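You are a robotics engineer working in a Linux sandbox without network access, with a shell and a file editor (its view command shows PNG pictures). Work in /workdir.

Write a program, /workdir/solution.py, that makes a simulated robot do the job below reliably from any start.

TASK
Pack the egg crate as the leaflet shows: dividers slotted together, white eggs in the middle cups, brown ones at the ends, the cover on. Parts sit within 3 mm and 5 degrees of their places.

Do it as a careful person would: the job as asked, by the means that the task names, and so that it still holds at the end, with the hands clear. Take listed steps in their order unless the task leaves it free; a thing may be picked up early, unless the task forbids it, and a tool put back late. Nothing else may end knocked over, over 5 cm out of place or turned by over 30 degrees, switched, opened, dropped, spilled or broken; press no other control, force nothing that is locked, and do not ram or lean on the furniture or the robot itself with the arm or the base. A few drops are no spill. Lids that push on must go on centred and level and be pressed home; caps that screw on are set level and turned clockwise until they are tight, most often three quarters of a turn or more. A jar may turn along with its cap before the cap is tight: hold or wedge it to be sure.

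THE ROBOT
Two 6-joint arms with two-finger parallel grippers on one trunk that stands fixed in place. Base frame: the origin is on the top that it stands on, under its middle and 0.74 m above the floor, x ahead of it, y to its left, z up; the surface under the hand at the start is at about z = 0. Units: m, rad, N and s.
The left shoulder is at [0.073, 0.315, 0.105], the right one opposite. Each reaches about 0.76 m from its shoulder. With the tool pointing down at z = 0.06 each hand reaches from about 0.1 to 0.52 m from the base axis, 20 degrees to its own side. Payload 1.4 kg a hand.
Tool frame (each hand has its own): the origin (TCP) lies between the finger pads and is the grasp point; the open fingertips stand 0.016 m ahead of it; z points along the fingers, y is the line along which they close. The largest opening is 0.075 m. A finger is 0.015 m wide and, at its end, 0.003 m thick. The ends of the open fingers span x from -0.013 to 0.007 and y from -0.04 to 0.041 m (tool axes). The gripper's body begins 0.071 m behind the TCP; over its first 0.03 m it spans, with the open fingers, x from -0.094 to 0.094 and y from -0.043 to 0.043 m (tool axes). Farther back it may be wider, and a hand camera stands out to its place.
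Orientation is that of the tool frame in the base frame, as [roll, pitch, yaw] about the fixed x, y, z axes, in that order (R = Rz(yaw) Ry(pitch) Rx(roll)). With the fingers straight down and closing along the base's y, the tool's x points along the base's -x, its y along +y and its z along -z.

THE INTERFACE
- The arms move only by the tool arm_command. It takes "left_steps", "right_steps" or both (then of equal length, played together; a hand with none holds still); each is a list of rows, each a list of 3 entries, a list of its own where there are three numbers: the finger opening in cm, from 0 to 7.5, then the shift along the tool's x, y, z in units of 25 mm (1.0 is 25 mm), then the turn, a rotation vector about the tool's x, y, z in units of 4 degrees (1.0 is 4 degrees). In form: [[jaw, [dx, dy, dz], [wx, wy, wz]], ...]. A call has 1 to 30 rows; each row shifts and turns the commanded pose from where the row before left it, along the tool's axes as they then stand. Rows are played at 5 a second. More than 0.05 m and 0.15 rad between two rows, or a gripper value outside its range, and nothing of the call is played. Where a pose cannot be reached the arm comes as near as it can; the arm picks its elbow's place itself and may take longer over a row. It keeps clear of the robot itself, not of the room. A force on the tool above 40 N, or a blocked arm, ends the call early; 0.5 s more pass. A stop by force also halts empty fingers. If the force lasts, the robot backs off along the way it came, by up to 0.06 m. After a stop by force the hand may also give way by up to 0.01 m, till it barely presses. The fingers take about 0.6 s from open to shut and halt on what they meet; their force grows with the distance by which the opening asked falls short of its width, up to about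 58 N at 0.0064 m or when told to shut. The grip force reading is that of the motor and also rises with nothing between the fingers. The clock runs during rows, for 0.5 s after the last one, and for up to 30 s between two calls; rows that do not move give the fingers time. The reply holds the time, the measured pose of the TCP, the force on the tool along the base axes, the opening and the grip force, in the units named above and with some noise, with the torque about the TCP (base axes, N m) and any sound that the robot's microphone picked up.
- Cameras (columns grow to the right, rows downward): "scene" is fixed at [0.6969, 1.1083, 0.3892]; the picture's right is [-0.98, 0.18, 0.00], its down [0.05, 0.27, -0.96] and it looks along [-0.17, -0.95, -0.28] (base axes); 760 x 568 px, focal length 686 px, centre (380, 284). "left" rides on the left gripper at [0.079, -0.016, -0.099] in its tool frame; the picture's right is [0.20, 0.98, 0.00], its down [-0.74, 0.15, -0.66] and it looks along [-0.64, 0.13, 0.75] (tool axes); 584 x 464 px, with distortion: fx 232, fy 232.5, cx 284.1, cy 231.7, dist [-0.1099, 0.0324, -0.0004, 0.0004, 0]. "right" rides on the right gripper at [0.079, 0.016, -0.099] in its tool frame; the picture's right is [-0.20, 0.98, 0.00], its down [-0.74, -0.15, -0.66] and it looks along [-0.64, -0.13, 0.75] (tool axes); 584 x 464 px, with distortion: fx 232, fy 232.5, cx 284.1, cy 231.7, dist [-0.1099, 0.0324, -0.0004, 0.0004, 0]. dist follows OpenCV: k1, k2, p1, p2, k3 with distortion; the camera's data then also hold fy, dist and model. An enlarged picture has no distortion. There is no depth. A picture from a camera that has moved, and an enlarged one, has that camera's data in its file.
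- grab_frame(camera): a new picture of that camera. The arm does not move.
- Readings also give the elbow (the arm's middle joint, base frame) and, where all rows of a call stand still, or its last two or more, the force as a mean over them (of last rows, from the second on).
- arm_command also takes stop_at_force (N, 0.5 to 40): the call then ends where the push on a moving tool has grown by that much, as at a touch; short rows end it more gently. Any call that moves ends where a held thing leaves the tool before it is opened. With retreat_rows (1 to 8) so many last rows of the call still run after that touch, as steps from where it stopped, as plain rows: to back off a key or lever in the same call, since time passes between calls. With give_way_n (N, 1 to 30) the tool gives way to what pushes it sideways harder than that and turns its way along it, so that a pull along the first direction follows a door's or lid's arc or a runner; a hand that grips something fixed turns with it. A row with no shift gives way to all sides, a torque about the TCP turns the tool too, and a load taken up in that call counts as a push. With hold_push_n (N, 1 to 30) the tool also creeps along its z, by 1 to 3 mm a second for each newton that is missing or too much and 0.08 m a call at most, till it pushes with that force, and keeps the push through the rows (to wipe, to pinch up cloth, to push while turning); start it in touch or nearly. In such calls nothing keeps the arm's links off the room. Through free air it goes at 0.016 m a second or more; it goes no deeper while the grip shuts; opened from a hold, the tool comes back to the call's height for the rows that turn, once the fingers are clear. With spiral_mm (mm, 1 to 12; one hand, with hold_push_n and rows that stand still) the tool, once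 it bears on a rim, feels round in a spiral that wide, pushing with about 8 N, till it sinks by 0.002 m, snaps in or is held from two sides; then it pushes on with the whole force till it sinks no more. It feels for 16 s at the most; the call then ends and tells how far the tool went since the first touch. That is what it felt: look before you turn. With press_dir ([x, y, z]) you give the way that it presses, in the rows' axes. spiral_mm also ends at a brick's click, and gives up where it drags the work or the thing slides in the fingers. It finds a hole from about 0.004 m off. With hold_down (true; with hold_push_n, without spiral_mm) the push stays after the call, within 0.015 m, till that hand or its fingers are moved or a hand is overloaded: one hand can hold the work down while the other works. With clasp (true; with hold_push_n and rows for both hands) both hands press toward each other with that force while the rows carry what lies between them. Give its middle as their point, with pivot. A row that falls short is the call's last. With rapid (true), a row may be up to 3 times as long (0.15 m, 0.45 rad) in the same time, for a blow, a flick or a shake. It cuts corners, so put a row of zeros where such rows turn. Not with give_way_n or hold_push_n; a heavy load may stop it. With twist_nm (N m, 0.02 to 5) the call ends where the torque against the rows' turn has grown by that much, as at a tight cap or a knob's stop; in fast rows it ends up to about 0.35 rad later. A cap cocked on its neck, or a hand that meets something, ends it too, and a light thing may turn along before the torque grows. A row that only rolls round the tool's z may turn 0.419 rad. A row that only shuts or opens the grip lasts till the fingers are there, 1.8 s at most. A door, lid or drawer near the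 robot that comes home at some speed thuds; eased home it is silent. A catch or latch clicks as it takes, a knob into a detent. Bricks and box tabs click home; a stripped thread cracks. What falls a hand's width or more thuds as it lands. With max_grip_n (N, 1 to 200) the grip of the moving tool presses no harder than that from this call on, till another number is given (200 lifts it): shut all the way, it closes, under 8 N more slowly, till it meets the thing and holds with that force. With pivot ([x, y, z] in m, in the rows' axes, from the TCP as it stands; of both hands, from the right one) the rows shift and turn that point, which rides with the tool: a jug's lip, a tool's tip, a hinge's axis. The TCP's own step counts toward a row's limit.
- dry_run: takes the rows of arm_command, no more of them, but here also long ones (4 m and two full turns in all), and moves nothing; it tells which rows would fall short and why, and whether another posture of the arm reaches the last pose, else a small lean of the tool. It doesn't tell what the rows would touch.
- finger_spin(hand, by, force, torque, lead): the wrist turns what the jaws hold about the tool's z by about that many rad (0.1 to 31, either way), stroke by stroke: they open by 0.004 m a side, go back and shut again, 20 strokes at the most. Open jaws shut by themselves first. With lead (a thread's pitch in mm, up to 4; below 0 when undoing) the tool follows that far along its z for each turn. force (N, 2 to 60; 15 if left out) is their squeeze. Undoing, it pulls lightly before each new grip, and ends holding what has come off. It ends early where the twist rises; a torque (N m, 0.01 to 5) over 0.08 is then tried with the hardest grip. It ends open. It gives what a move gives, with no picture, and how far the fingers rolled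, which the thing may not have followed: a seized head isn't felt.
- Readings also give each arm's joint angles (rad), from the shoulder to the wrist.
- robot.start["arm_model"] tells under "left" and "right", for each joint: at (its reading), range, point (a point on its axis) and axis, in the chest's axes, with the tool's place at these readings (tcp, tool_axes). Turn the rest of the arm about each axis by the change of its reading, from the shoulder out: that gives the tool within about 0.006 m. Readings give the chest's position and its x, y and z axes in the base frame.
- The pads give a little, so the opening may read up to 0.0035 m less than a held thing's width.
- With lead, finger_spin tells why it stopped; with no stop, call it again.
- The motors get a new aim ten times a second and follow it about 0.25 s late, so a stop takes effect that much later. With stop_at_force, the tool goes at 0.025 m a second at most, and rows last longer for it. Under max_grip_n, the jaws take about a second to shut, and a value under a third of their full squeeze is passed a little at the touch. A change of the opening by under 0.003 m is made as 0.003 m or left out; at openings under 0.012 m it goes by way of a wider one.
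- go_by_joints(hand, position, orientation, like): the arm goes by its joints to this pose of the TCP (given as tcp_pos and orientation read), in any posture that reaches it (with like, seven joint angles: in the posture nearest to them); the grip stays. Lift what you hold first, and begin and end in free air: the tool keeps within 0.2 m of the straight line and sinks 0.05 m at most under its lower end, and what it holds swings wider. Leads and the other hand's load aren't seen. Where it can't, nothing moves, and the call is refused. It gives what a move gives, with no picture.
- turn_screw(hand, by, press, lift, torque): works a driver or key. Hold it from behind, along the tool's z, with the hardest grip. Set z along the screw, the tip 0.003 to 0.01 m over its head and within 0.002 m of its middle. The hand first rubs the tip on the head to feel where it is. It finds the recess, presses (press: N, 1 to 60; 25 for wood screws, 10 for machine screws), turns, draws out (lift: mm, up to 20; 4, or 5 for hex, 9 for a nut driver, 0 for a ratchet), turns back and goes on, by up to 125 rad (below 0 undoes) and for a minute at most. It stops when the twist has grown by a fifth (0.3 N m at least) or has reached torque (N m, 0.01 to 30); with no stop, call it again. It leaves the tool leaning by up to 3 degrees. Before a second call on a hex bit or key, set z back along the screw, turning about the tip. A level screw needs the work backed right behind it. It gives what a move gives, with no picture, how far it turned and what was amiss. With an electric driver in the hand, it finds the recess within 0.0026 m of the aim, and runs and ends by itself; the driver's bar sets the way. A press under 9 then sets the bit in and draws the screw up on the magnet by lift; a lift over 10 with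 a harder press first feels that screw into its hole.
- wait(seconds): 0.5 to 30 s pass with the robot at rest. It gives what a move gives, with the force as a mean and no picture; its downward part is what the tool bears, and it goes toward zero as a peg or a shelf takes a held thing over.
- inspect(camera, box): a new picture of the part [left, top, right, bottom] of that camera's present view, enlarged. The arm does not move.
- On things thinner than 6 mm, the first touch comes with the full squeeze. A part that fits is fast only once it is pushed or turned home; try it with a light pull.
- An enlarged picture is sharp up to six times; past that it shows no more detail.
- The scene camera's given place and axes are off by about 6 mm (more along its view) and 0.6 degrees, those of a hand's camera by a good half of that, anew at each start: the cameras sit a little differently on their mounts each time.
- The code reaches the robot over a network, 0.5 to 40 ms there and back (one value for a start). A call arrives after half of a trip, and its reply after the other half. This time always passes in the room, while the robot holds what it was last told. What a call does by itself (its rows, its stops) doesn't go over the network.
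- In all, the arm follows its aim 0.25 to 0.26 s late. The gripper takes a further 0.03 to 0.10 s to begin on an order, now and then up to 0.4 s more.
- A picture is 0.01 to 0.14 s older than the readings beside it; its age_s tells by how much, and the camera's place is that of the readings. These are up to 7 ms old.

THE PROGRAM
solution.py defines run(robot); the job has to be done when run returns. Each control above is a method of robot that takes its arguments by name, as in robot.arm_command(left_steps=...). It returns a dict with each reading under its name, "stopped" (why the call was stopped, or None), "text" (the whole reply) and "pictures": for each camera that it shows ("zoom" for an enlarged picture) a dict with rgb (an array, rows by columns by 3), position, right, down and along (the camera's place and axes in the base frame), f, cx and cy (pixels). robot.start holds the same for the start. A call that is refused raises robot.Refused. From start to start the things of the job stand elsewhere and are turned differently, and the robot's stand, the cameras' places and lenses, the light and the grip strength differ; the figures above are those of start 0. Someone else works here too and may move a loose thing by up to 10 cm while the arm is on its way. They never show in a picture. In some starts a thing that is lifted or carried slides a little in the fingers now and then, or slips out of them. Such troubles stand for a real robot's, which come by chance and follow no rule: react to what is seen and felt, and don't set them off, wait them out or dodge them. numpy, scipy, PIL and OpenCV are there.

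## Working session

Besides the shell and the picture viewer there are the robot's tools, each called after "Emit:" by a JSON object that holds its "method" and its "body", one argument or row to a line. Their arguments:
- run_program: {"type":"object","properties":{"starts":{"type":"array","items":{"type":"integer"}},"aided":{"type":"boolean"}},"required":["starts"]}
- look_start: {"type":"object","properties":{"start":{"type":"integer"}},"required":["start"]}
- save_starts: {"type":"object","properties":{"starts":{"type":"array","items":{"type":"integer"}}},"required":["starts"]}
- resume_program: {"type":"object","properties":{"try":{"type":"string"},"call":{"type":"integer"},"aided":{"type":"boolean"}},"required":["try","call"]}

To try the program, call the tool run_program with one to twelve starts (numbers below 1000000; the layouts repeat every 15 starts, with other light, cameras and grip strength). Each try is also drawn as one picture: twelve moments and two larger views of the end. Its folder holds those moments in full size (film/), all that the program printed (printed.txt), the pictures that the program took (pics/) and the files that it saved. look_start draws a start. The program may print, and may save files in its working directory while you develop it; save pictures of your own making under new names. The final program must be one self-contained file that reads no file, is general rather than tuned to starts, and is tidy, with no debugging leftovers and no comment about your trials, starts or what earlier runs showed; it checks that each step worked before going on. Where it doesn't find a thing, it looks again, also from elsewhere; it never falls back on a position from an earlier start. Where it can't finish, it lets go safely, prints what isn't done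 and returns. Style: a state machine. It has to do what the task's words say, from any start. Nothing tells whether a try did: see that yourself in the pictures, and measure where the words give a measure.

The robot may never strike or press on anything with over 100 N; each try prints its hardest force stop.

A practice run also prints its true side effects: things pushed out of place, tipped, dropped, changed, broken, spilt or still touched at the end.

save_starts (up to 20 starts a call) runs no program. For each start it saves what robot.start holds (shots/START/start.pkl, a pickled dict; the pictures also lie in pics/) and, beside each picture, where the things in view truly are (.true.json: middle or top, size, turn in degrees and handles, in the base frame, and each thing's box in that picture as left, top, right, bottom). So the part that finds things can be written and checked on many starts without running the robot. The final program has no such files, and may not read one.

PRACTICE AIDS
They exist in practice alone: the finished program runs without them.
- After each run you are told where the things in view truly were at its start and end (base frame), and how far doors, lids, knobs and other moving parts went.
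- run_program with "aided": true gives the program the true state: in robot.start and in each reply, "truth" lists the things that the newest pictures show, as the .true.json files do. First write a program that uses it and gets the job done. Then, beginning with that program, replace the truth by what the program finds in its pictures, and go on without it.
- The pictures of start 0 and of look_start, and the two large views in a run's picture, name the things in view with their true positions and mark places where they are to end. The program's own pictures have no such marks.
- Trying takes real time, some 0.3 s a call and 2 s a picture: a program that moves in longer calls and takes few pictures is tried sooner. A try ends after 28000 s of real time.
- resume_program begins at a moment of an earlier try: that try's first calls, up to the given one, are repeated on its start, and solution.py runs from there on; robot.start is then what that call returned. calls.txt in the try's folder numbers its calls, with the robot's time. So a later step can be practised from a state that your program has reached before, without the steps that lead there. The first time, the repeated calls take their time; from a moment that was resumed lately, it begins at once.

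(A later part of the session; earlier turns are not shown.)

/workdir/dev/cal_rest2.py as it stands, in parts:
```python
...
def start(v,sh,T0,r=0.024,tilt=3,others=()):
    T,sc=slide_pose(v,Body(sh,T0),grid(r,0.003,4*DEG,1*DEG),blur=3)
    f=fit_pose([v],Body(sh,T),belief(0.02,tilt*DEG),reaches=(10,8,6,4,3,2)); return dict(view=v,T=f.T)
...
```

```bash
cd /workdir; cat src/01_geom.py src/02_shape.py
```

```text
import itertools
import math

import cv2
import numpy as np
from scipy.spatial import ConvexHull
from scipy.spatial.transform import Rotation

MM = 0.001
DEG = math.pi / 180
X, Y, Z = np.eye(3)


# ---------------------------------------------------------------- poses

def pose(R=None, p=None):
    T = np.eye(4)
    if R is not None:
        T[:3, :3] = R
    if p is not None:
        T[:3, 3] = p
    return T


def turn(vector):
    return Rotation.from_rotvec(np.asarray(vector, float)).as_matrix()


def turn_vector(R):
    return Rotation.from_matrix(R).as_rotvec()


def inv(T):
    return pose(T[:3, :3].T, -T[:3, :3].T @ T[:3, 3])


def apply(T, points):
    return np.asarray(points) @ T[:3, :3].T + T[:3, 3]


def flat(x, y, yaw, z=0.0):
    """An upright pose."""
    return pose(turn(Z * yaw), [x, y, z])


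def yaw_of(T):
    return math.atan2(T[1, 0], T[0, 0])


def shifted(T, d):
    return pose(T[:3, :3], T[:3, 3] + d)


def unit(v):
    v = np.asarray(v, float)
    return v / np.maximum(np.linalg.norm(v, axis=-1, keepdims=True), 1e-12)


def angle(a, b):
    return math.acos(float(np.clip(unit(a) @ unit(b), -1, 1)))


def swing(a, b):
    """The shortest turn that takes direction a to direction b."""
    axis = np.cross(a, b)
    return turn(unit(axis if np.linalg.norm(axis) > 1e-9 else np.cross(a, [0.6, 0.8, 0.1])) * angle(a, b))


def gap(A, B):
    """Shift and turn, along the base axes, that take pose A to pose B."""
    return np.r_[B[:3, 3] - A[:3, 3], turn_vector(B[:3, :3] @ A[:3, :3].T)]


def nudged(T, d):
    return pose(turn(d[3:]) @ T[:3, :3], T[:3, 3] + d[:3])


def between(A, B, share):
    return nudged(A, gap(A, B) * share)


def down(yaw, tilt=0.0, lean=0.0):
    """Tool axes: fingers down, the camera behind the heading `yaw`; `tilt` swings the fingers toward
    the heading and `lean` to its left."""
    return turn(Z * yaw) @ turn(-Y * tilt) @ turn(X * lean) @ np.diag([-1.0, 1.0, -1.0])


# ---------------------------------------------------------------- solid models

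TABLE, WOOD, FLOOR, GREY, TEAK, HANDLE, BROWN, WHITE, PAPER, HAND = range(10)
# Colour of each surface: log lightness, log red/green, log green/blue.
COLOURS = np.array([[4.65, -0.25, -0.22], [5.00, 0.20, 0.45], [4.50, 0.30, 0.75], [5.05, 0.05, 0.10],
                    [4.35, 0.42, 0.60], [4.50, 0.62, 0.50], [4.80, 0.45, 0.50], [5.25, 0.04, 0.08],
                    [5.20, 0.05, 0.08], [3.90, 0.03, 0.00]])


class Shape:
    """A rigid thing made of convex pieces and rings, with sample points along its edges."""

    def __init__(self):
        self.pieces, self.rings, self.corners = [], [], []
        self.points, self.tangents = np.zeros((0, 3)), np.zeros((0, 3))

    def _add_edge(self, points, tangents):
        self.points = np.vstack([self.points, points])
        self.tangents = np.vstack([self.tangents, np.broadcast_to(tangents, points.shape)])

    def hull(self, corners, surface, spacing=5 * MM):
        corners = np.asarray(corners, float)
        planes = []
        for plane in ConvexHull(corners).equations:
            if not any(np.allclose(plane, other, atol=1e-6) for other in planes):
                planes.append(plane)
        planes = np.array(planes)
        self.pieces.append((planes, surface))
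        self.corners.append(corners)
        on = np.abs(corners @ planes[:, :3].T + planes[:, 3]) < 1e-7
        for i, j in itertools.combinations(range(len(corners)), 2):
            length = np.linalg.norm(corners[j] - corners[i])
            if spacing and (on[i] & on[j]).sum() >= 2 and length > 2.5 * MM:
                count = max(2, round(length / spacing))
                share = (np.arange(count)[:, None] + 0.5) / count
                self._add_edge(corners[i] + share * (corners[j] - corners[i]), (corners[j] - corners[i]) / length)
        return self

    def box(self, xs, ys, zs, surface, spacing=5 * MM):
        return self.hull(list(itertools.product(xs, ys, zs)), surface, spacing)

    def ring(self, x, y, inner, outer, bottom, top):
        self.rings.append((x, y, inner, outer, bottom, top))
        a = np.linspace(0, 2 * math.pi, 24, endpoint=False)
        for radius in (inner, outer):
            self._add_edge(np.c_[x + radius * np.cos(a), y + radius * np.sin(a), np.full(24, top)],
                           np.c_[-np.sin(a), np.cos(a), 0 * a])
        return self

    def edges(self, eye):
        return self.points, self.tangents

    def cast(self, eye, rays):
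        """Distance, normal and surface of the first hit of each ray."""
        dist, normal, surface = np.full(len(rays), np.inf), np.zeros_like(rays), np.zeros(len(rays), int)

        def take(hit, t, n, kind):
            hit = hit & (t > 0) & (t < dist)
            dist[hit], normal[hit], surface[hit] = t[hit], np.broadcast_to(n, rays.shape)[hit], kind

        for planes, kind in self.pieces:
            rate = rays @ planes[:, :3].T
            rate[np.abs(rate) < 1e-12] = 1e-12
            t = -(planes[:, :3] @ eye + planes[:, 3]) / rate
            entry = np.where(rate < 0, t, -np.inf)
            first = entry.max(1)
            take(first < np.where(rate > 0, t, np.inf).min(1), first, planes[entry.argmax(1), :3], kind)
        for x, y, inner, outer, bottom, top in self.rings:
            o, d = eye[:2] - (x, y), rays[:, :2]
            t = (top - eye[2]) / np.minimum(rays[:, 2], -1e-9)
            radius = np.linalg.norm(o + t[:, None] * d, axis=1)
            take((radius > inner) & (radius < outer), t, Z, GREY)
            a, b = (d * d).sum(1) + 1e-12, d @ o
            for r, sign in ((outer, 1), (inner, -1)):
                root = b * b - a * (o @ o - r * r)
                t = (-b - sign * np.sqrt(np.maximum(root, 0))) / a
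                z = eye[2] + t * rays[:, 2]
                take((root > 0) & (z > bottom) & (z < top), t, np.c_[sign * (o + t[:, None] * d) / r, 0 * t], GREY)
        return dist, normal, surface


class EggShape:
    """An egg about its middle, with its long axis along z."""

    def __init__(self, surface, radius=21.55 * MM, half=28.45 * MM, taper=0.135):
        self.surface, self.axes = surface, np.array([radius, radius, half])
        t = np.linspace(0, math.pi, 181)
        self.r = radius * np.sin(t) * (1 + taper * np.cos(t))
        self.z = half * np.cos(t)
        self.slope = np.arctan2(-np.gradient(self.z), np.gradient(self.r))

    def support(self, normals):
        """The points of the shell that have these normals."""
        slope = np.arccos(np.clip(normals[:, 2], -1, 1))
        r, z = np.interp(slope, self.slope, self.r), np.interp(slope, self.slope, self.z)
        return np.c_[unit(normals[:, :2]) * r[:, None], z]

    def edges(self, eye):
        toward = unit(eye)
        a = np.linspace(0, 2 * math.pi, 96, endpoint=False)[:, None]
        first = unit(np.cross(toward, [0.6, 0.8, 0.01]))
        out = np.cos(a) * first + np.sin(a) * np.cross(toward, first)
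        normals = out
        for _ in range(3):
            sine = (self.support(normals) * normals).sum(1, keepdims=True) / np.linalg.norm(eye)
            normals = out * np.sqrt(np.maximum(1 - sine ** 2, 0)) + toward * sine
        points = self.support(normals)
        return points, unit(np.cross(normals, points - eye))

    def cast(self, eye, rays):
        o, d = eye / self.axes, rays / self.axes
        a, b = (d * d).sum(1), d @ o
        root = b * b - a * (o @ o - 1)
        t = (-b - np.sqrt(np.maximum(root, 0))) / a
        normal = unit((o + t[:, None] * d) / self.axes)
        return np.where((root > 0) & (t > 0), t, np.inf), normal, np.full(len(rays), self.surface)


class Body:
    """A shape at a pose."""

    def __init__(self, shape, T):
        self.shape, self.T = shape, T

    @property
    def at(self):
        return self.T[:3, 3]

    def cast(self, eye, rays):
        dist, normal, surface = self.shape.cast(apply(inv(self.T), eye), rays @ self.T[:3, :3])
        return dist, normal @ self.T[:3, :3].T, surface


def cast_all(bodies, eye, rays):
    """First hits among the bodies: distance, normal, surface and the body's index (-1: the table)."""
    dist, normal = np.full(len(rays), np.inf), np.tile(Z, (len(rays), 1))
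    surface, index = np.full(len(rays), TABLE), np.full(len(rays), -1)
    for k, body in enumerate(bodies):
        d, n, s = body.cast(eye, rays)
        hit = d < dist
        dist[hit], normal[hit], surface[hit], index[hit] = d[hit], n[hit], s[hit], k
    return dist, normal, surface, index
```

```bash
cd /workdir; cat src/03_view.py src/04_parts.py
```

```text
# ---------------------------------------------------------------- pictures and edge fitting

CHANNEL_WEIGHT = np.array([0.6, 1.5, 1.0])


class View:
    """A picture with its camera."""

    def __init__(self, picture):
        self.rgb = np.asarray(picture["rgb"])
        self.height, self.width = self.rgb.shape[:2]
        axes = np.column_stack([picture["right"], picture["down"], picture["along"]])
        self.T = pose(Rotation.from_matrix(axes).as_matrix(), picture["position"])
        self.focal = np.array([picture["f"], picture.get("fy", picture["f"])])
        self.centre = np.array([picture["cx"], picture["cy"]]) - 0.5
        self.dist = np.array(picture.get("dist", np.zeros(5)), float)
        log = np.log(self.rgb.astype(np.float32) + 16)
        self.colour = np.dstack([log.mean(2), log[..., 0] - log[..., 1], log[..., 1] - log[..., 2]])
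        self.blurred = {}
        self.fixtures = []

    @property
    def eye(self):
        return self.T[:3, 3]

    def smooth(self, sigma):
        if sigma not in self.blurred:
            self.blurred[sigma] = cv2.GaussianBlur(self.colour, (0, 0), sigma)
        return self.blurred[sigma]

    def _distort(self, xy):
        k1, k2, p1, p2, k3 = self.dist
        x, y = xy[..., 0], xy[..., 1]
        rr = np.minimum(x * x + y * y, 4.0)
        gain = 1 + rr * (k1 + rr * (k2 + rr * k3))
        return np.stack([x * gain + 2 * p1 * x * y + p2 * (rr + 2 * x * x),
                         y * gain + 2 * p2 * x * y + p1 * (rr + 2 * y * y)], -1)

    def project(self, points):
        local = (np.asarray(points) - self.eye) @ self.T[:3, :3]
        xy = local[..., :2] / np.maximum(local[..., 2:], 1e-4)
        return (self._distort(xy) if self.dist.any() else xy) * self.focal + self.centre

    def rays(self, pixels):
        seen = (np.asarray(pixels, float) - self.centre) / self.focal
        xy = seen.copy()
        for _ in range(8 if self.dist.any() else 0):
            xy += seen - self._distort(xy)
        return unit(np.concatenate([xy, np.ones_like(xy[..., :1])], -1)) @ self.T[:3, :3].T

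    def on_level(self, pixels, z):
        rays = self.rays(pixels)
        return self.eye + rays * (z - self.eye[2]) / np.minimum(rays[..., 2:], -1e-3)

    def inside(self, pixels, margin=3):
        u, v = pixels[..., 0], pixels[..., 1]
        return (u >= margin) & (v >= margin) & (u <= self.width - 1 - margin) & (v <= self.height - 1 - margin)

    def scale(self, point):
        """Pixels per metre at this point."""
        return self.focal[0] / max(np.linalg.norm(point - self.eye), 0.02)


def sample(image, pixels):
    pixels = pixels.astype(np.float32)
    return cv2.remap(image, pixels[..., 0], pixels[..., 1], cv2.INTER_LINEAR, borderMode=cv2.BORDER_REPLICATE)


class Edges:
    """The edge points of a body that a view should show, with the colour step expected across each."""

    def __init__(self, view, body, others=(), side=1.3, least=0.12):
        points, tangents = body.shape.edges(apply(inv(body.T), view.eye))
        world = apply(body.T, points)
        pixels = view.project(world)
        along = view.project(world + 1e-4 * tangents @ body.T[:3, :3].T) - pixels
        keep = np.flatnonzero(view.inside(pixels) & (np.linalg.norm(along, axis=1) > 2e-5 * view.scale(body.at)))
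        bodies = [body, *others, *view.fixtures]
        reach = np.linalg.norm(world[keep] - view.eye, axis=1)
        first = 1 if isinstance(body.shape, EggShape) else 0
        hidden = cast_all(bodies[first:], view.eye, unit(world[keep] - view.eye))[0] < reach - 0.3 * MM
        keep, reach = keep[~hidden], reach[~hidden]
        across = unit(along[keep]) @ np.array([[0, 1.0], [-1.0, 0]])
        if first:
            side = max(side, 1.8 * MM * view.scale(body.at))
        sides = [cast_all(bodies, view.eye, view.rays(pixels[keep] + sign * side * across)) for sign in (-1, 1)]
        colours, clear = [], np.ones(len(keep), bool)
        for dist, normal, surface, index in sides:
            colour = COLOURS[surface]
            colour[:, 0] += 0.45 * (np.maximum(normal[:, 2], 0) - 1) * (surface < BROWN)
            colour[:, 0] -= 0.25 * (dist > reach + 5 * MM) * (surface != HAND)
            colours.append(colour)
            clear &= (index == 0) | (dist > reach - 1.5 * MM)
        step = (colours[1] - colours[0]) * CHANNEL_WEIGHT
        clear &= (np.linalg.norm(step, axis=1) > least) & ((sides[0][3] == 0) | (sides[1][3] == 0))
        self.view, self.index = view, keep[clear]
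        self.points, self.tangents = points[self.index], tangents[self.index]
        self.across, self.step = across[clear], step[clear]
        self.surfaces = np.c_[sides[0][2], sides[1][2]][clear]

    def __len__(self):
        return len(self.index)

    def search(self, T, reach, blur):
        """Looks across each edge for its colour step: the pixels found and how well they agree."""
        pixels = self.view.project(apply(T, self.points))
        stride = max(0.5, blur / 2)
        offsets = np.arange(-math.ceil(reach / stride) - 2, math.ceil(reach / stride) + 3) * stride
        line = pixels[:, None] + offsets[None, :, None] * self.across[:, None]
        along = self.across[:, None, ::-1] * (1, -1)
        image = self.view.smooth(blur)
        profile = sum(sample(image, line + k * blur * along) for k in (-1.5, 0, 1.5)) / 3 * CHANNEL_WEIGHT
        slope = (profile[:, 2:] - profile[:, :-2]) * (1.3 * math.hypot(blur, 0.7) / stride)
        size = np.linalg.norm(self.step, axis=1)[:, None]
        response = np.einsum("nsc,nc->ns", slope, self.step) / size
        alike = response / (np.linalg.norm(slope, axis=2) + 1e-6)
        middle, offsets = response[:, 1:-1], offsets[2:-2]
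        peak = (middle >= response[:, :-2]) & (middle > response[:, 2:]) & self.view.inside(line[:, 2:-2], 2)
        merit = peak * np.clip((middle - 0.03) / (0.4 * size), 0, 1) * np.clip((alike[:, 1:-1] - 0.3) / 0.4, 0, 1)
        strength = np.clip(middle / size, 0, 1)
        best = (merit * (1 + strength) * np.exp(-0.5 * (offsets / (0.7 * reach)) ** 2)).argmax(1)
        rows = np.arange(len(best))
        left, top, right = (response[rows, best + k] for k in range(3))
        fine = np.clip(0.5 * (left - right) / np.minimum(left - 2 * top + right, -1e-9), -0.5, 0.5)
        return pixels + (offsets[best] + fine * stride)[:, None] * self.across, merit[rows, best]

    def linearised(self, T, found):
        """Distances to the pixels found, and their derivatives by the body's shift and turn."""
        world = apply(T, self.points)
        pixels = self.view.project(world)
        by_shift = np.column_stack([((self.view.project(world + 1e-5 * axis) - pixels) * self.across).sum(1) / 1e-5
                                    for axis in (X, Y, Z)])
        return ((found - pixels) * self.across).sum(1), np.c_[by_shift, np.cross(world - T[:3, 3], by_shift)]


class Fit:
    """A pose found in pictures: `support` is the share of the expected edge points that are there."""

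    def __init__(self, T, support=0.0, count=0, spread=np.full(6, np.inf), misfit=np.inf):
        self.T, self.support, self.count, self.spread, self.misfit = T, support, count, spread, misfit


def belief(shift, tilt, axes=np.eye(3)):
    """Weights for a pose known to within these shifts and turns along the axes given."""
    frame = np.kron(np.eye(2), axes)
    return frame @ np.diag(1 / np.r_[np.broadcast_to(shift, 3), np.broadcast_to(tilt, 3)] ** 2) @ frame.T


def fit_pose(views, body, prior, others=(), reaches=(8, 4, 2, 1.5), anchor=None):
    """Moves the body until its edges lie on those in the views."""
    T, anchor = body.T, body.T if anchor is None else anchor
    for reach in reaches:
        sets = [Edges(view, Body(body.shape, T), others, side=max(1.3, reach / 4)) for view in views]
        sets = [edges for edges in sets if len(edges)]
        if sum(map(len, sets)) < 8:
            return Fit(T)
        found = [edges.search(T, reach, max(0.6, reach / 5)) for edges in sets]
        merit = np.concatenate([m for _, m in found])
        for width in (0.6 * reach, 0.4 * reach, 0.3 * reach, 0.3 * reach):
            parts = [edges.linearised(T, pixels) for edges, (pixels, _) in zip(sets, found)]
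            miss, J = np.concatenate([m for m, _ in parts]), np.vstack([j for _, j in parts])
            weight = merit / (1 + (miss / width) ** 2) ** 2 / max(0.6, reach / 3) ** 2
            H = J.T @ (J * weight[:, None]) + prior
            T = nudged(T, np.linalg.solve(H, J.T @ (weight * miss) + prior @ gap(T, anchor)))
    good = (merit > 0.4) & (np.abs(miss) < 0.7 * reach)
    misfit = math.sqrt(np.mean(miss[good] ** 2)) if good.any() else np.inf
    return Fit(T, float(good.mean()), int(good.sum()), np.sqrt(np.diag(np.linalg.inv(H))), misfit)


def slide_pose(view, body, moves, others=(), blur=2.0):
    """Of the body's poses after each of these shifts and turns, the one whose edges agree best with the view."""
    edges = Edges(view, body, others, side=max(1.3, blur))
    if len(edges) < 8:
        return body.T, 0.0
    pick = slice(None, None, len(edges) // 260 + 1)
    image = view.smooth(blur)
    slopes = [cv2.Sobel(image, cv2.CV_32F, dx, 1 - dx, scale=blur / 3) for dx in (1, 0)]
    arms = edges.points[pick] @ body.T[:3, :3].T
    across, step = edges.across[pick], edges.step[pick]
    world = np.einsum("mij,nj->mni", turn(moves[:, 3:]), arms) + body.at + moves[:, None, :3]
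    pixels = view.project(world)
    weights = (step * CHANNEL_WEIGHT / (step ** 2).sum(1, keepdims=True)).astype(np.float32)
    response = sum(np.einsum("mnc,nc->mn", sample(slope, pixels), weights) * across[:, k] for k, slope in enumerate(slopes))
    score = (np.clip(response / 0.5, -0.3, 1) * view.inside(pixels)).mean(1)
    return nudged(body.T, moves[score.argmax()]), float(score.max())


def grid(shift, step, yaw=0.0, yaw_step=1.0):
    """Level shifts and turns about the vertical, up to these sizes."""
    shifts = np.arange(-round(shift / step), round(shift / step) + 1) * step
    yaws = np.arange(-round(yaw / yaw_step), round(yaw / yaw_step) + 1) * yaw_step
    return np.array([(x, y, 0, 0, 0, a) for x in shifts for y in shifts for a in yaws])


# ---------------------------------------------------------------- the parts

def mm(*values):
    return np.array(values, float) * MM


FLOOR_Z, WALL_Z = 8 * MM, 24 * MM
DIVIDER_HEIGHT = 26 * MM
HALF_LENGTH = {"long": 91.5 * MM, "short": 61.5 * MM}
CRATE_CUPS = [mm(x, y, 40) for x in (-60, 0, 60) for y in (-30, 30)]
BOARD_CUPS = [mm(x, y, 38) for x in (-78, 0, 78) for y in (-39, 39)]
# Divider frames lie in the middle of the lower edge, x along the divider.
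RACK_SLOTS = [("long", flat(0, 45 * MM, 0, 6 * MM)), ("short", flat(0, 0, 0, 6 * MM)),
              ("short", flat(0, -45 * MM, 0, 6 * MM))]
CRATE_SLOTS = [("long", flat(0, 0, 0, FLOOR_Z)), ("short", flat(-30 * MM, 0, math.pi / 2, FLOOR_Z)),
               ("short", flat(30 * MM, 0, math.pi / 2, FLOOR_Z))]


def crate_shape():
    shape = Shape().box(mm(-107, 107), mm(-77, 77), mm(0.7, 7.4), WOOD)
    shape.box(mm(-88, 88), mm(-58, 58), mm(1, 8), FLOOR, 0)
    for s in (-1, 1):
        shape.box(mm(-97, 97), s * mm(62.5, 67), mm(7, 24), WOOD)
        shape.box(s * mm(92.5, 97), mm(-67, 67), mm(7, 24), WOOD)
        for span in (mm(-92.5, -32.7), mm(-27.3, 27.3), mm(32.7, 92.5)):
            shape.box(span, s * mm(58, 62.5), mm(7, 24), WOOD)
        for span in (mm(-62.5, -2.7), mm(2.7, 62.5)):
            shape.box(s * mm(88, 92.5), span, mm(7, 24), WOOD)
    for x, y, _ in CRATE_CUPS:
        shape.ring(x, y, *mm(15.5, 21, 8, 21))
    return shape


def divider_shape(kind):
    shape, end = Shape(), HALF_LENGTH[kind] / MM - 0.15
    teeth = [(-end, -32.6), (-27.4, 27.4), (32.6, end)] if kind == "long" else [(-end, -2.6), (2.6, end)]
    outlines = [[(-end, 0), (end, 0), (end, 12.5), (-end, 12.5)]]
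    outlines += [[(a, 12.5), (b, 12.5), (b, 23.4), (b - 2.6, 26), (a + 2.6, 26), (a, 23.4)] for a, b in teeth]
    for outline in outlines:
        shape.hull([mm(x, y, z if kind == "long" else 26 - z) for x, z in outline for y in (-2, 2)], TEAK, 3 * MM)
    return shape


def rack_shape():
    shape = Shape().box(mm(-40, 40), mm(-65, 65), mm(0.5, 5.6), WOOD)
    for y, s, t in itertools.product((-45, 0, 45), (-1, 1), (-1, 1)):
        shape.box(s * mm(12.2, 23.7), mm(y + 3.4 * t, y + 10.9 * t), mm(5.6, 13.8), WOOD)
    return shape


def board_shape():
    shape = Shape().box(mm(-115, 115), mm(-71.5, 71.5), mm(0.5, 5.8), WOOD)
    for x, y, _ in BOARD_CUPS:
        shape.ring(x, y, *mm(15.5, 21, 6, 19))
    return shape


def cover_shape():
    shape = Shape()
    wall = ((0, 0), (0, 66), (6, 66), (6, 2.6), (3, 0))
    for s in (-1, 1):
        shape.hull([mm(x, s * (74.5 - d), z) for x in (-104.5, 104.5) for d, z in wall], WOOD)
        shape.hull([mm(s * (104.5 - d), y, z) for y in (-74.5, 74.5) for d, z in wall], WOOD)
        shape.box(mm(-104.4, 104.4), s * mm(52.6, 74.4), mm(66, 70.8), WOOD)
    shape.box(mm(-104.4, 104.4), mm(-12.9, 12.9), mm(66, 70.8), WOOD)
    return shape.box(mm(-39.2, 39.2), mm(-7.4, 7.4), mm(70.8, 92.2), HANDLE)


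CRATE, RACK, BOARD, COVER = crate_shape(), rack_shape(), board_shape(), cover_shape()
DIVIDER = {kind: divider_shape(kind) for kind in HALF_LENGTH}
EGG = {"brown": EggShape(BROWN), "white": EggShape(WHITE)}
```

```bash
cd /workdir; cat dev/lib.py dev/kin0.py dev/util.py dev/mont.py
```

```text
import glob,pickle,json,sys,time
for _f in sorted(glob.glob('/workdir/src/0*.py')):
    exec(compile(open(_f).read(),_f,'exec'))
sys.path.insert(0,'/workdir/dev')
from mont import mont
np.set_printoptions(precision=3,suppress=True,linewidth=170)
def load_shots(run): return {s['tag']:s for s in pickle.load(open(glob.glob(f'/workdir/runs/{run:03d}_*/shots.pkl')[0],'rb'))}
def draw(view,bodies,k=1,others=(),crop=None,found=True):
    im=cv2.resize(view.rgb,None,fx=k,fy=k,interpolation=cv2.INTER_CUBIC) if k!=1 else view.rgb.copy()
    for b in bodies:
        e=Edges(view,b,[o for o in list(bodies)+list(others) if o is not b])
        if not len(e): continue
        px=view.project(apply(b.T,e.points)); f,m=e.search(b.T,1.5,0.6)
        for p,q,mm in zip(px,f,m):
            ok=mm>0.4 and np.linalg.norm(p-q)<1.05
            c=(p+0.5)*k-0.5
            cv2.circle(im,(int(c[0]*16),int(c[1]*16)),14,(0,255,0) if ok else (255,0,0),-1,cv2.LINE_AA,4)
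    if crop: im=im[crop[1]*k:crop[3]*k,crop[0]*k:crop[2]*k]
    return im
def truth_T(th,z=0): return flat(th['centre'][0],th['centre'][1],th['yaw']*DEG,z)
def fmt(d): return f'{np.round(d[:3]*1e3,1)}mm {np.round(d[3:]/DEG,2)}deg'
def calibrate(make,par,items,prior,fixed=(),rounds=4,others=lambda it:(),verbose=True):
    """items: list of dict(view,T). Bundle-adjust shape parameters."""
    names=[k for k in par if k not in fixed]
    for rnd in range(rounds):
        sh=make(**par); shs=[make(**{**par,k:par[k]+0.002}) for k in names]
        n=len(names); H=np.eye(n)/3**2; g=np.zeros(n)
        for it in items:
            v=it['view']
            f=fit_pose([v],Body(sh,it['T']),prior,others(it),reaches=(4,2,1.5) if rnd<2 else (2,1.5)); it['T']=T=f.T; it['fit']=f
            e=Edges(v,Body(sh,T),others(it)); reach=[5,3,2,1.5,1.5,1.5,1.5,1.5][rnd]
            px,m=e.search(T,reach,0.6); miss,J=e.linearised(T,px)
            eye=apply(inv(T),v.eye); p0=v.project(apply(T,e.points))
            Js=np.column_stack([((v.project(apply(T,s.edges(eye)[0][e.index]))-p0)*e.across).sum(1)/0.002 if len(s.edges(eye)[0])==len(sh.edges(eye)[0]) else np.zeros(len(e)) for s in shs])
            w=m/(1+(miss/(0.5*reach))**2)**2/0.6**2
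            A=J.T@(J*w[:,None])+prior; B=J.T@(Js*w[:,None]); C=Js.T@(Js*w[:,None])
            H+=C-B.T@np.linalg.solve(A,B); g+=Js.T@(w*miss)-B.T@np.linalg.solve(A,J.T@(w*miss))
        d=np.linalg.solve(H,g); sd=np.sqrt(np.diag(np.linalg.inv(H)))
        for k,x in zip(names,d): par[k]+=x
    if verbose:
        print({k:f'{par[k]:.2f}±{s:.2f}' for k,s in zip(names,sd)})
        print([f"{it['fit'].support:.2f}/{it['fit'].misfit:.2f}" for it in items])
    return par
def load_pic(path):
    d=json.load(open(path[:-4]+'.json')); d={k:(np.array(v) if isinstance(v,list) else v) for k,v in d.items()}
    d['rgb']=cv2.imread(path)[...,::-1].copy(); return d
import math, numpy as np, cv2
from scipy.spatial.transform import Rotation as Rot
def pose(R=None,p=None):
    T=np.eye(4)
    if R is not None: T[:3,:3]=R
    if p is not None: T[:3,3]=p
    return T
def inv(T):
    return pose(T[:3,:3].T,-T[:3,:3].T@T[:3,3])
def rv(v): return Rot.from_rotvec(v).as_matrix()
def vr(R): return Rot.from_matrix(R).as_rotvec()
def reading(r,h):
    return pose(Rot.from_euler('xyz',r[h+'_orientation']).as_matrix(),r[h+'_tcp_pos'])
def fk_poe(m,chest,q):
    T=np.eye(4)
    for a,p,ax,qq in zip(m['at'],m['point'],m['axis'],q):
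        ax=np.array(ax,float)
        if not ax.any(): continue
        R=rv(ax/np.linalg.norm(ax)*(qq-a)); p=np.array(p)
        T=T@pose(R,p-R@p)
    T=T@pose(np.array(m['tool_axes']).T,m['tcp'])
    T[:3,3]+=chest
    return T
def down(yaw,tilt=0,lean=0):
    "tool -x along yaw; tilt: fingers swing toward yaw"
    return Rot.from_euler('z',yaw).as_matrix()@rv([0,-tilt,0])@rv([lean,0,0])@np.diag([-1.,1,-1])
def rows_between(A,B,jaw,step=0.03,ang=0.12):
    d=np.linalg.norm(B[:3,3]-A[:3,3]); w=vr(A[:3,:3].T@B[:3,:3])
    n=max(1,int(math.ceil(max(d/step,np.linalg.norm(w)/ang))))
    out=[];P=A
    for i in range(1,n+1):
        Q=pose(A[:3,:3]@rv(w*i/n),A[:3,3]+(B[:3,3]-A[:3,3])*i/n)
        D=inv(P)@Q
        out.append([jaw,(D[:3,3]/0.025).tolist(),(vr(D[:3,:3])/math.radians(4)).tolist()]);P=Q
    return out
L1,L2,L3,SH,BEND=0.264,0.2522,0.074,0.02,0.2402
WR=np.array([-0.044,0,-0.1663])
def ik(T,side):
    "side +1 left, -1 right. returns 7 joints or nan"
    T=np.asarray(T); R=T[...,:3,:3]; W=T[...,:3,3]+R@WR-np.array([0.06,0.3*side,0.105])
    phi=np.arctan2(W[...,1],W[...,0]); c,s=np.cos(phi),np.sin(phi)
    er=np.stack([c,s,0*c],-1); et=np.stack([-s,c,0*c],-1)
    z=R[...,:,2]; x=R[...,:,0]
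    beta=np.arcsin(np.clip((z*et).sum(-1),-1,1)); th=np.arctan2((z*er).sum(-1),z[...,2])%(2*np.pi)
    r=np.hypot(W[...,0],W[...,1])-SH-L3*np.sin(th); h=W[...,2]-L3*np.cos(th)
    d2=r*r+h*h; ce=(d2-L1*L1-L2*L2)/(2*L1*L2)
    e=np.where(abs(ce)<=1,np.arccos(np.clip(ce,-1,1)),np.nan)
    q2=np.arctan2(r,h)-np.arctan2(L2*np.sin(e),L1+L2*np.cos(e)); q3=e+BEND; q4=th-q2-q3
    x0=er*np.cos(th)[...,None]-np.array([0,0,1.])*np.sin(th)[...,None]
    gam=np.arctan2((np.cross(x0,x)*z).sum(-1),(x0*x).sum(-1))
    return np.stack([-side*phi,q2,0*q2,q3,q4,np.pi/2+side*beta,-side*gam],-1)
import pickle
class Dev:
    def __init__(s,robot):
        s.r=robot; s.cmd={h:reading(robot.start,h) for h in('left','right')}; s.jaw={'left':7.5,'right':7.5}; s.shots=[]; s.last=robot.start
    def go(s,h,B,jaw=None,**k):
        if jaw is not None: s.jaw[h]=jaw
        rows=rows_between(s.cmd[h],B,s.jaw[h]); rows+=[[s.jaw[h],[0,0,0],[0,0,0]]]*2
        while rows:
            r=s.r.arm_command(**{h+'_steps':rows[:30]},**k); rows=rows[30:]
            for key in r:
                if 'reach' in key: print(key,r[key])
            if r['stopped']: print('STOP',r['stopped']); break
        s.cmd[h]=B; s.last=r; return r
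    def shot(s,tag,cam,box=None):
        r=s.r.inspect(camera=cam,box=box) if box else s.r.grab_frame(camera=cam)
        p=list(r['pictures'].values())[0]
        s.shots.append(dict(tag=tag,cam=cam,pic=p,truth=r.get('truth'),read={k:v for k,v in s.last.items() if k not in('pictures','truth')}))
        return p
    def zoom_at(s,tag,cam,pic,P,half):
        d=np.array(P)-pic['position']; z=d@pic['along']; u=pic['cx']+pic['f']*(d@pic['right'])/z; v=pic['cy']+pic['f']*(d@pic['down'])/z
        w=pic['f']*half/z; H,W=pic['rgb'].shape[:2]
        return s.shot(tag,cam,[int(max(0,u-w)),int(max(0,v-w*.75)),int(min(W,u+w)),int(min(H,v+w*.75))])
    def save(s): pickle.dump(s.shots,open('shots.pkl','wb'))
import sys,pickle,cv2,numpy as np
def mont(ims,cols,out,labels=None,scale=1):
    H=max(i.shape[0] for i in ims);W=max(i.shape[1] for i in ims)
    rows=(len(ims)+cols-1)//cols
    M=np.zeros((rows*H,cols*W,3),np.uint8)
    for k,i in enumerate(ims):
        i=np.ascontiguousarray(i).copy()
        if labels: cv2.putText(i,str(labels[k]),(4,16),0,0.55,(255,255,0),1,cv2.LINE_AA)
        M[k//cols*H:k//cols*H+i.shape[0],k%cols*W:k%cols*W+i.shape[1]]=i
    if scale!=1: M=cv2.resize(M,None,fx=scale,fy=scale,interpolation=cv2.INTER_AREA)
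    cv2.imwrite(out,M[...,::-1])
if __name__=='__main__':
    S=pickle.load(open(sys.argv[1],'rb')); tags=sys.argv[4:]
    S=[s for t in tags for s in S if s['tag']==t] if tags else S
    mont([s['pic']['rgb'] for s in S],int(sys.argv[3]),sys.argv[2],[s['tag'] for s in S])
```

View /workdir/start0/pics/000_scene.png

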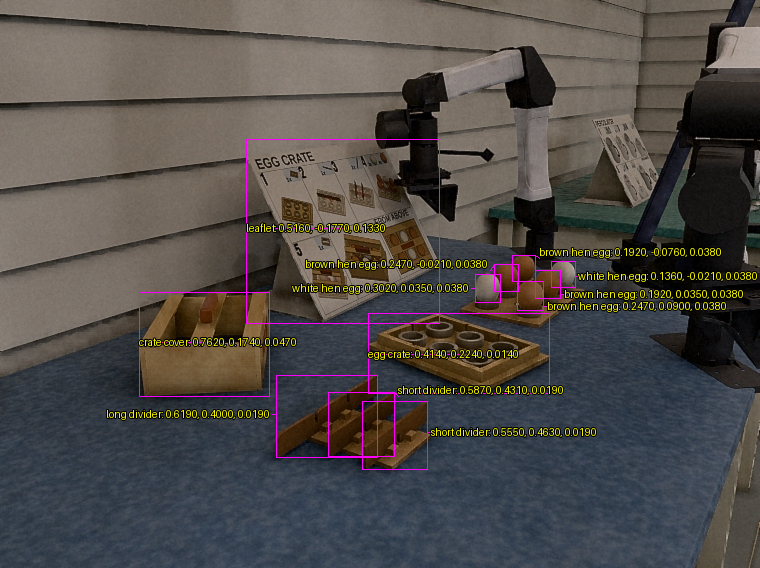

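```bash
cd /workdir; ls shots/0 shots/0/pics; cat shots/0/pics/*scene*.true.json | head -120; cat dev/exp3.py
```

```text
shots/0:
pics
start.pkl

shots/0/pics:
000_left.json
000_left.png
000_left.true.json
000_right.json
000_right.png
000_right.true.json
000_scene.json
000_scene.png
000_scene.true.json
{"time_s": 0.0, "things": [{"name": "egg crate", "centre": [0.414, 0.224, 0.014], "size": [0.214, 0.154, 0.027], "yaw": 123.0, "tilt": 0, "foot_top_z": [0.0, 0.027], "box": [368, 313, 549, 393]}, {"name": "long divider", "centre": [0.619, 0.4, 0.019], "size": [0.183, 0.004, 0.026], "yaw": -135.0, "tilt": 0, "foot_top_z": [0.006, 0.032], "box": [276, 375, 377, 457]}, {"name": "short divider", "centre": [0.555, 0.463, 0.019], "size": [0.123, 0.004, 0.026], "yaw": -135.0, "tilt": 0, "foot_top_z": [0.006, 0.032], "box": [362, 401, 427, 469]}, {"name": "short divider", "centre": [0.587, 0.431, 0.019], "size": [0.123, 0.004, 0.026], "yaw": -135.0, "tilt": 0, "foot_top_z": [0.006, 0.032], "box": [328, 392, 394, 456]}, {"name": "brown hen egg", "centre": [0.247, -0.021, 0.038], "size": [0.043, 0.043, 0.057], "yaw": -135.0, "tilt": 0, "foot_top_z": [0.01, 0.066], "box": [494, 264, 518, 291]}, {"name": "white hen egg", "centre": [0.302, 0.035, 0.038], "size": [0.043, 0.043, 0.057], "yaw": -135.0, "tilt": 0, "foot_top_z": [0.01, 0.066], "box": [475, 274, 500, 302]}, {"name": "brown hen egg", "centre": [0.192, -0.076, 0.038], "size": [0.043, 0.043, 0.057], "yaw": -135.0, "tilt": 0, "foot_top_z": [0.01, 0.066], "box": [512, 255, 535, 281]}, {"name": "brown hen egg", "centre": [0.247, 0.09, 0.038], "size": [0.043, 0.043, 0.057], "yaw": -135.0, "tilt": 0, "foot_top_z": [0.01, 0.066], "box": [517, 281, 543, 310]}, {"name": "white hen egg", "centre": [0.136, -0.021, 0.038], "size": [0.043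, 0.043, 0.057], "yaw": -135.0, "tilt": 0, "foot_top_z": [0.01, 0.066], "box": [551, 261, 575, 287]}, {"name": "brown hen egg", "centre": [0.192, 0.035, 0.038], "size": [0.043, 0.043, 0.057], "yaw": -135.0, "tilt": 0, "foot_top_z": [0.01, 0.066], "box": [535, 270, 560, 298]}, {"name": "crate cover", "centre": [0.762, 0.174, 0.047], "size": [0.209, 0.149, 0.093], "yaw": -95.0, "tilt": 0, "foot_top_z": [0.0, 0.093], "box": [139, 292, 269, 396]}, {"name": "leaflet", "centre": [0.516, -0.177, 0.133], "size": [0.42, 0.193, 0.265], "yaw": -133.0, "tilt": 0, "foot_top_z": [0.0, 0.265], "box": [246, 139, 439, 323]}]}def run(robot):
    D=Dev(robot); sc=robot.start['pictures']['scene']
    T=pose(down(0.9),[0.36,0.62,0.10])
    D.go('left',pose(down(0),[0.25,0.58,0.14])); D.go('left',T)
    for j in (7.5,4.0,0.0):
        D.go('left',T,j); r=D.go('left',T,j); print(r['left_grip_width'],r['left_grasp_force'])
        D.shot(f'h{j}','left'); D.shot(f'hz{j}','left',[174,150,394,325])
        D.zoom_at(f's{j}','scene',sc,T[:3,3]+[0,0,0.07],0.16)
    for k,yaw in enumerate((0.0,1.4,2.4)):
        T=pose(down(yaw),[0.36,0.62,0.10])
        for j in (0.0,7.5):
            D.go('left',T,j); D.go('left',T,j); D.zoom_at(f's{k}_{j}','scene',sc,T[:3,3]+[0,0,0.07],0.16)
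    D.zoom_at(f'arm','scene',sc,[0.25,0.5,0.22],0.33)
    D.save()
```

```bash
cd /workdir; cat dev/cal7.py; cat dev/errmodel.py | head -70; ls v | tail -30
```

```text
exec(open('/workdir/dev/cal6.py').read().split("par=dict")[0])
par=dict(n0=5.8,f0=-6,t0=2.2,z1=-12,n1=8,f1=-27,t1=6,i1=0.2,z2=-53,n2=11,f2=-60,t2=20,i2=1)
S=load_shots(6); items=[]
for t in('hz7.5','hz4.0','hz0.0','h7.5','h4.0','h0.0'):
    v=View(S[t]['pic']); r=S[t]['read']; v.T=inv(reading(r,'left'))@v.T; items.append(dict(view=v,w=r['left_grip_width']*1e3 or -1.8))
# the same mount in all
T=pose(p=m(1.3,-1.3,-4.5)); names=list(par); prior=belief(0.005,0.3*DEG); p_init=dict(par)
for reach in(12,10,8,6,4,3,2,2,2):
    n=len(names); H=np.zeros((n+6,n+6)); g=np.zeros(n+6); H[:6,:6]=prior; g[:6]=prior@gap(T,np.eye(4)); H[6:,6:]=np.eye(n)/2**2; g[6:]=[(p_init[k]-par[k])/4 for k in names]
    for it in items:
        v=it['view']; sh=fingers(it['w'],**par); e=Edges(v,Body(sh,T)); px,mm=e.search(T,reach,max(.6,reach/5)); miss,J=e.linearised(T,px); p0=v.project(apply(T,e.points))
        shs=[fingers(it['w'],**{**par,k:par[k]+0.001}) for k in names]
        Js=np.column_stack([((v.project(apply(T,s.points[e.index]))-p0)*e.across).sum(1)/0.001 if len(s.points)==len(sh.points) else np.zeros(len(e)) for s in shs])
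        w=mm/(1+(miss/(0.5*reach))**2)**2/0.6**2; J=np.c_[J,Js]; H+=J.T@(J*w[:,None]); g+=J.T@(w*miss); it['s']=np.mean((mm>.4)&(abs(miss)<1))
    d=np.linalg.solve(H,g); T=nudged(T,d[:6])
    for k,x in zip(names,d[6:]): par[k]+=x
print({k:round(float(x),2) for k,x in par.items()},fmt(gap(np.eye(4),T)),[round(it['s'],2) for it in items])
ims=[draw(it['view'],[Body(fingers(it['w'],**par),T)]) for it in items[:3]]
sh=fingers(75,**par); G=[]
for s_ in range(15):
    d=pickle.load(open(f'shots/{s_}/start.pkl','rb'))
    for h in('left','right'):
        v=View(d['pictures'][h]); v.T=inv(reading(d,h))@v.T
        g=np.array([(*m(x,y,z),0,0,0) for x in range(-10,11,2) for y in np.arange(-9,10,1.) for z in range(-10,11,2)])
        T,sc=slide_pose(v,Body(sh,np.eye(4)),g); f=fit_pose([v],Body(sh,T),prior,reaches=(6,4,3,2),anchor=np.eye(4)); G.append(gap(np.eye(4),f.T))

G=np.array(G); print('mean',fmt(G.mean(0)),'sd',fmt(G.std(0)))
mont(ims,3,'v/a.png')
exec(open('/workdir/dev/lib.py').read())
import kin0
from scipy.optimize import least_squares
S=load_shots(5); st=pickle.load(open('shots/8/start.pkl','rb')); am=st['arm_model']['left']; ch=np.array(st['chest position'])
W={'crate':(CRATE,flat(0.277,0.104,13*DEG)),'rack':(RACK,flat(0.26,0.32,-90*DEG)),'cover':(COVER,flat(0.465,0.387,133*DEG))}
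obs=[]
for t,s in S.items():
    if s['cam']!='left' or t.endswith('z'): continue
    k=t[:-1]; sh,T0=W[k]; v=View(s['pic'])
    T,sc=slide_pose(v,Body(sh,T0),grid(0.024,0.003,4*DEG,1*DEG),blur=3)
    oth=[]
    f=fit_pose([v],Body(sh,T),belief(0.02,3*DEG),reaches=(10,8,6,4,3,2,1.5))
    Tt=kin0.reading(s['read'],'left'); q=np.array(s['read']['left_joint angles'])
    print(t,f'{f.support:.2f}',fmt(gap(T0,f.T)),'| tool err in tool frame',fmt(gap(np.eye(4),inv(Tt)@T0@inv(f.T)@Tt)))
    if k!='rack': obs.append((k,q,Tt,inv(v.T)@f.T,inv(Tt)@v.T))
def res(x,use):
    r=[]
    for k,q,Tt,cb,tc in obs:
        dq=np.insert(x[:6],2,0)*use[0]
        F=kin0.fk_poe(am,ch,q+dq)@inv(kin0.fk_poe(am,ch,q))@Tt
        B=F@nudged(np.eye(4),x[6:12]*use[1])@tc@cb
        o=x[12:15] if k=='crate' else x[15:18]
        g=gap(nudged(W[k][1],np.r_[o[:2],0,0,0,o[2]]),B); r.append(np.r_[g[:3]*1e3,g[3:]/DEG*3])
    return np.r_[np.ravel(r),x[:6]/0.05,x[6:9]/0.005,x[9:12]/0.05,x[12:]/np.tile([.0004,.0004,.006],2)]
for use in((1,1),(0,1)):
    o=least_squares(res,np.zeros(18),args=(use,)); print('dq deg',o.x[:6]/DEG,'tool',fmt(o.x[6:12])); print(o.fun[:len(obs)*6].reshape(-1,6).round(1))
a.png
b.png
boardT.pkl
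m0.png
m1.png
m2.png
m3.png
```

```bash
cd /workdir; python3 dev/mont.py runs/006_start2/shots.pkl v/f.png 3 h7.5 h4.0 h0.0 s7.5 s1_0.0 arm; python3 -c "
import cv2
a=cv2.imread('v/f.png'); print(a.shape); cv2.imwrite('v/f.png',cv2.resize(a,None,fx=0.7,fy=0.7,interpolation=cv2.INTER_AREA))"
```

```text
(1136, 2280, 3)
```

View /workdir/v/f.png

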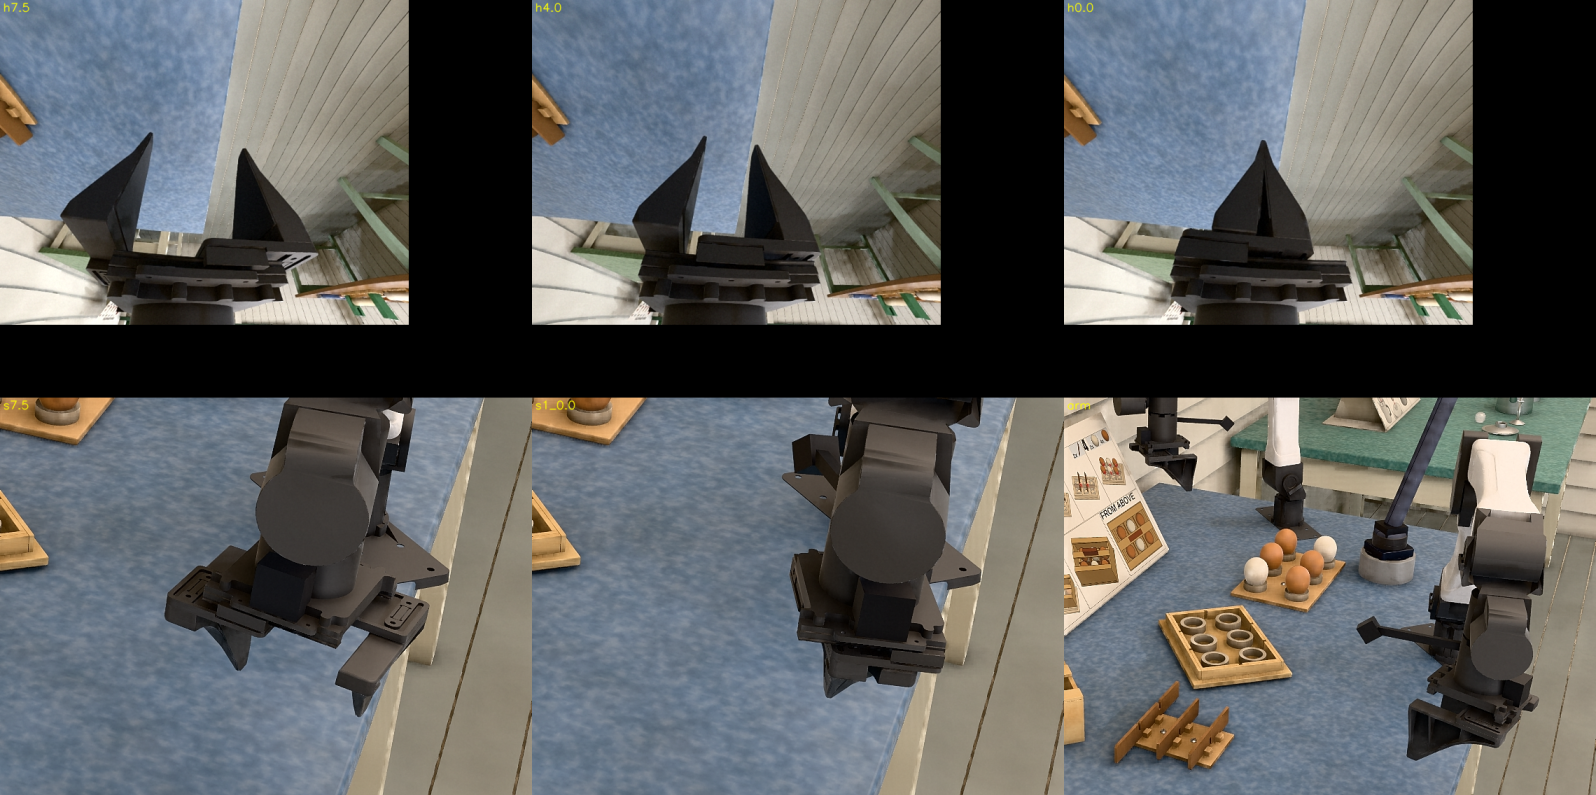

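```bash
cd /workdir; cat dev/cal6.py | head -20; cat runs/006_start2/calls.txt | head -20; python3 - <<'E'
import pickle
d=pickle.load(open('shots/0/start.pkl','rb'))
print(d.keys()); print(d['text'][:1500]); print(d['arm_model']['right']['range'])
E
```

```text
exec(open('/workdir/dev/lib.py').read())
m=lambda *a: np.array(a)*MM
def reading(r,h): return pose(Rotation.from_euler('xyz',r[h+'_orientation']).as_matrix(),r[h+'_tcp_pos'])
def fingers(w,n0,f0,t0,z1,n1,f1,t1,i1,z2,n2,f2,t2,i2):
    s=Shape()
    lv=[(16,n0,f0,0,t0),(z1,n1,f1,i1,t1),(z2,n2,f2,i2,t2)]
    for g in(-1,1):
        for a,b in zip(lv,lv[1:]):
            s.hull([m(x,g*(w/2+y),z) for z,n,f,i,t in(a,b) for x in(n,f) for y in(i,t)],HAND,2*MM)
        s.box(m(-90,16),m(g*(w/2-(45 if g>0 else 0)),g*(w/2+27)),m(-72,z2-1),HAND,0)
    return s
par=dict(n0=5.5,f0=-7,t0=2.3,z1=-12,n1=7.4,f1=-26,t1=6.4,i1=0.2,z2=-53,n2=11,f2=-56,t2=21,i2=0.6)
items=[]
S=load_shots(6)
for t in('hz7.5','hz4.0','hz0.0','h7.5','h4.0','h0.0'): items.append(dict(view=View(S[t]['pic']),T0=reading(S[t]['read'],'left'),w=float(t.lstrip('hz'))*10))
for s_ in range(15):
    d=pickle.load(open(f'shots/{s_}/start.pkl','rb'))
    for h in('left','right'): items.append(dict(view=View(d['pictures'][h]),T0=reading(d,h),w=75))
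prior=belief(0.005,0.3*DEG)
for it in items:
1 1.6 s arm_command
2 3.3 s arm_command
3 4.4 s arm_command
4 5.5 s arm_command
5 5.5 s grab_frame
6 5.5 s inspect
7 5.6 s inspect
8 6.9 s arm_command
9 8.0 s arm_command
10 8.0 s grab_frame
11 8.0 s inspect
12 8.0 s inspect
13 9.4 s arm_command
14 10.5 s arm_command
15 10.5 s grab_frame
16 10.5 s inspect
17 10.5 s inspect
18 13.1 s arm_command
19 14.2 s arm_command
20 14.2 s inspect
dict_keys(['stopped', 'text', 't', 'left_tcp_pos', 'left_orientation', 'left_ft_force', 'left_wrist_torque', 'left_grip_width', 'left_grasp_force', 'left_joint angles', 'left_elbow', 'right_tcp_pos', 'right_orientation', 'right_ft_force', 'right_wrist_torque', 'right_grip_width', 'right_grasp_force', 'right_joint angles', 'right_elbow', 'chest position', 'chest axes', 'pictures', 'arm_model'])
t: 0.0
left_tcp_pos: [0.1966, 0.5249, 0.1253]
left_orientation: [3.131, -0.007, 3.141]
left_ft_force: [0.7, -0.8, -0.4]
left_wrist_torque: [-0.02, 0.04, 0.0]
left_grip_width: 0.075
left_grasp_force: 0.0
left_joint angles: [-0.887, 0.058, 0.0, 1.766, 1.314, 1.583, -0.887]
left_elbow: [0.082, 0.3269, 0.3689]
right_tcp_pos: [0.2983, -0.2431, 0.1272]
right_orientation: [3.14, -0.012, 3.14]
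right_ft_force: [0.1, 0.5, 0.0]
right_wrist_torque: [-0.02, -0.02, -0.01]
right_grip_width: 0.075
right_grasp_force: 0.0
right_joint angles: [0.195, 0.07, 0.0, 1.747, 1.335, 1.566, 0.197]
right_elbow: [0.0981, -0.2928, 0.3681]
chest position: [-0.0, -0.0001, 0.1051]
chest axes: [[1.0, 0.0, 0.0], [0.0, 1.0, 0.0], [0.0, 0.0, 1.0]]
[[-2.58309, 3.01942], [-1.53589, 2.05949], [0.0, 0.0], [0.03491, 3.05433], [-1.53589, 1.53589], [0.03491, 3.10669], [-2.05949, 2.05949]]
```

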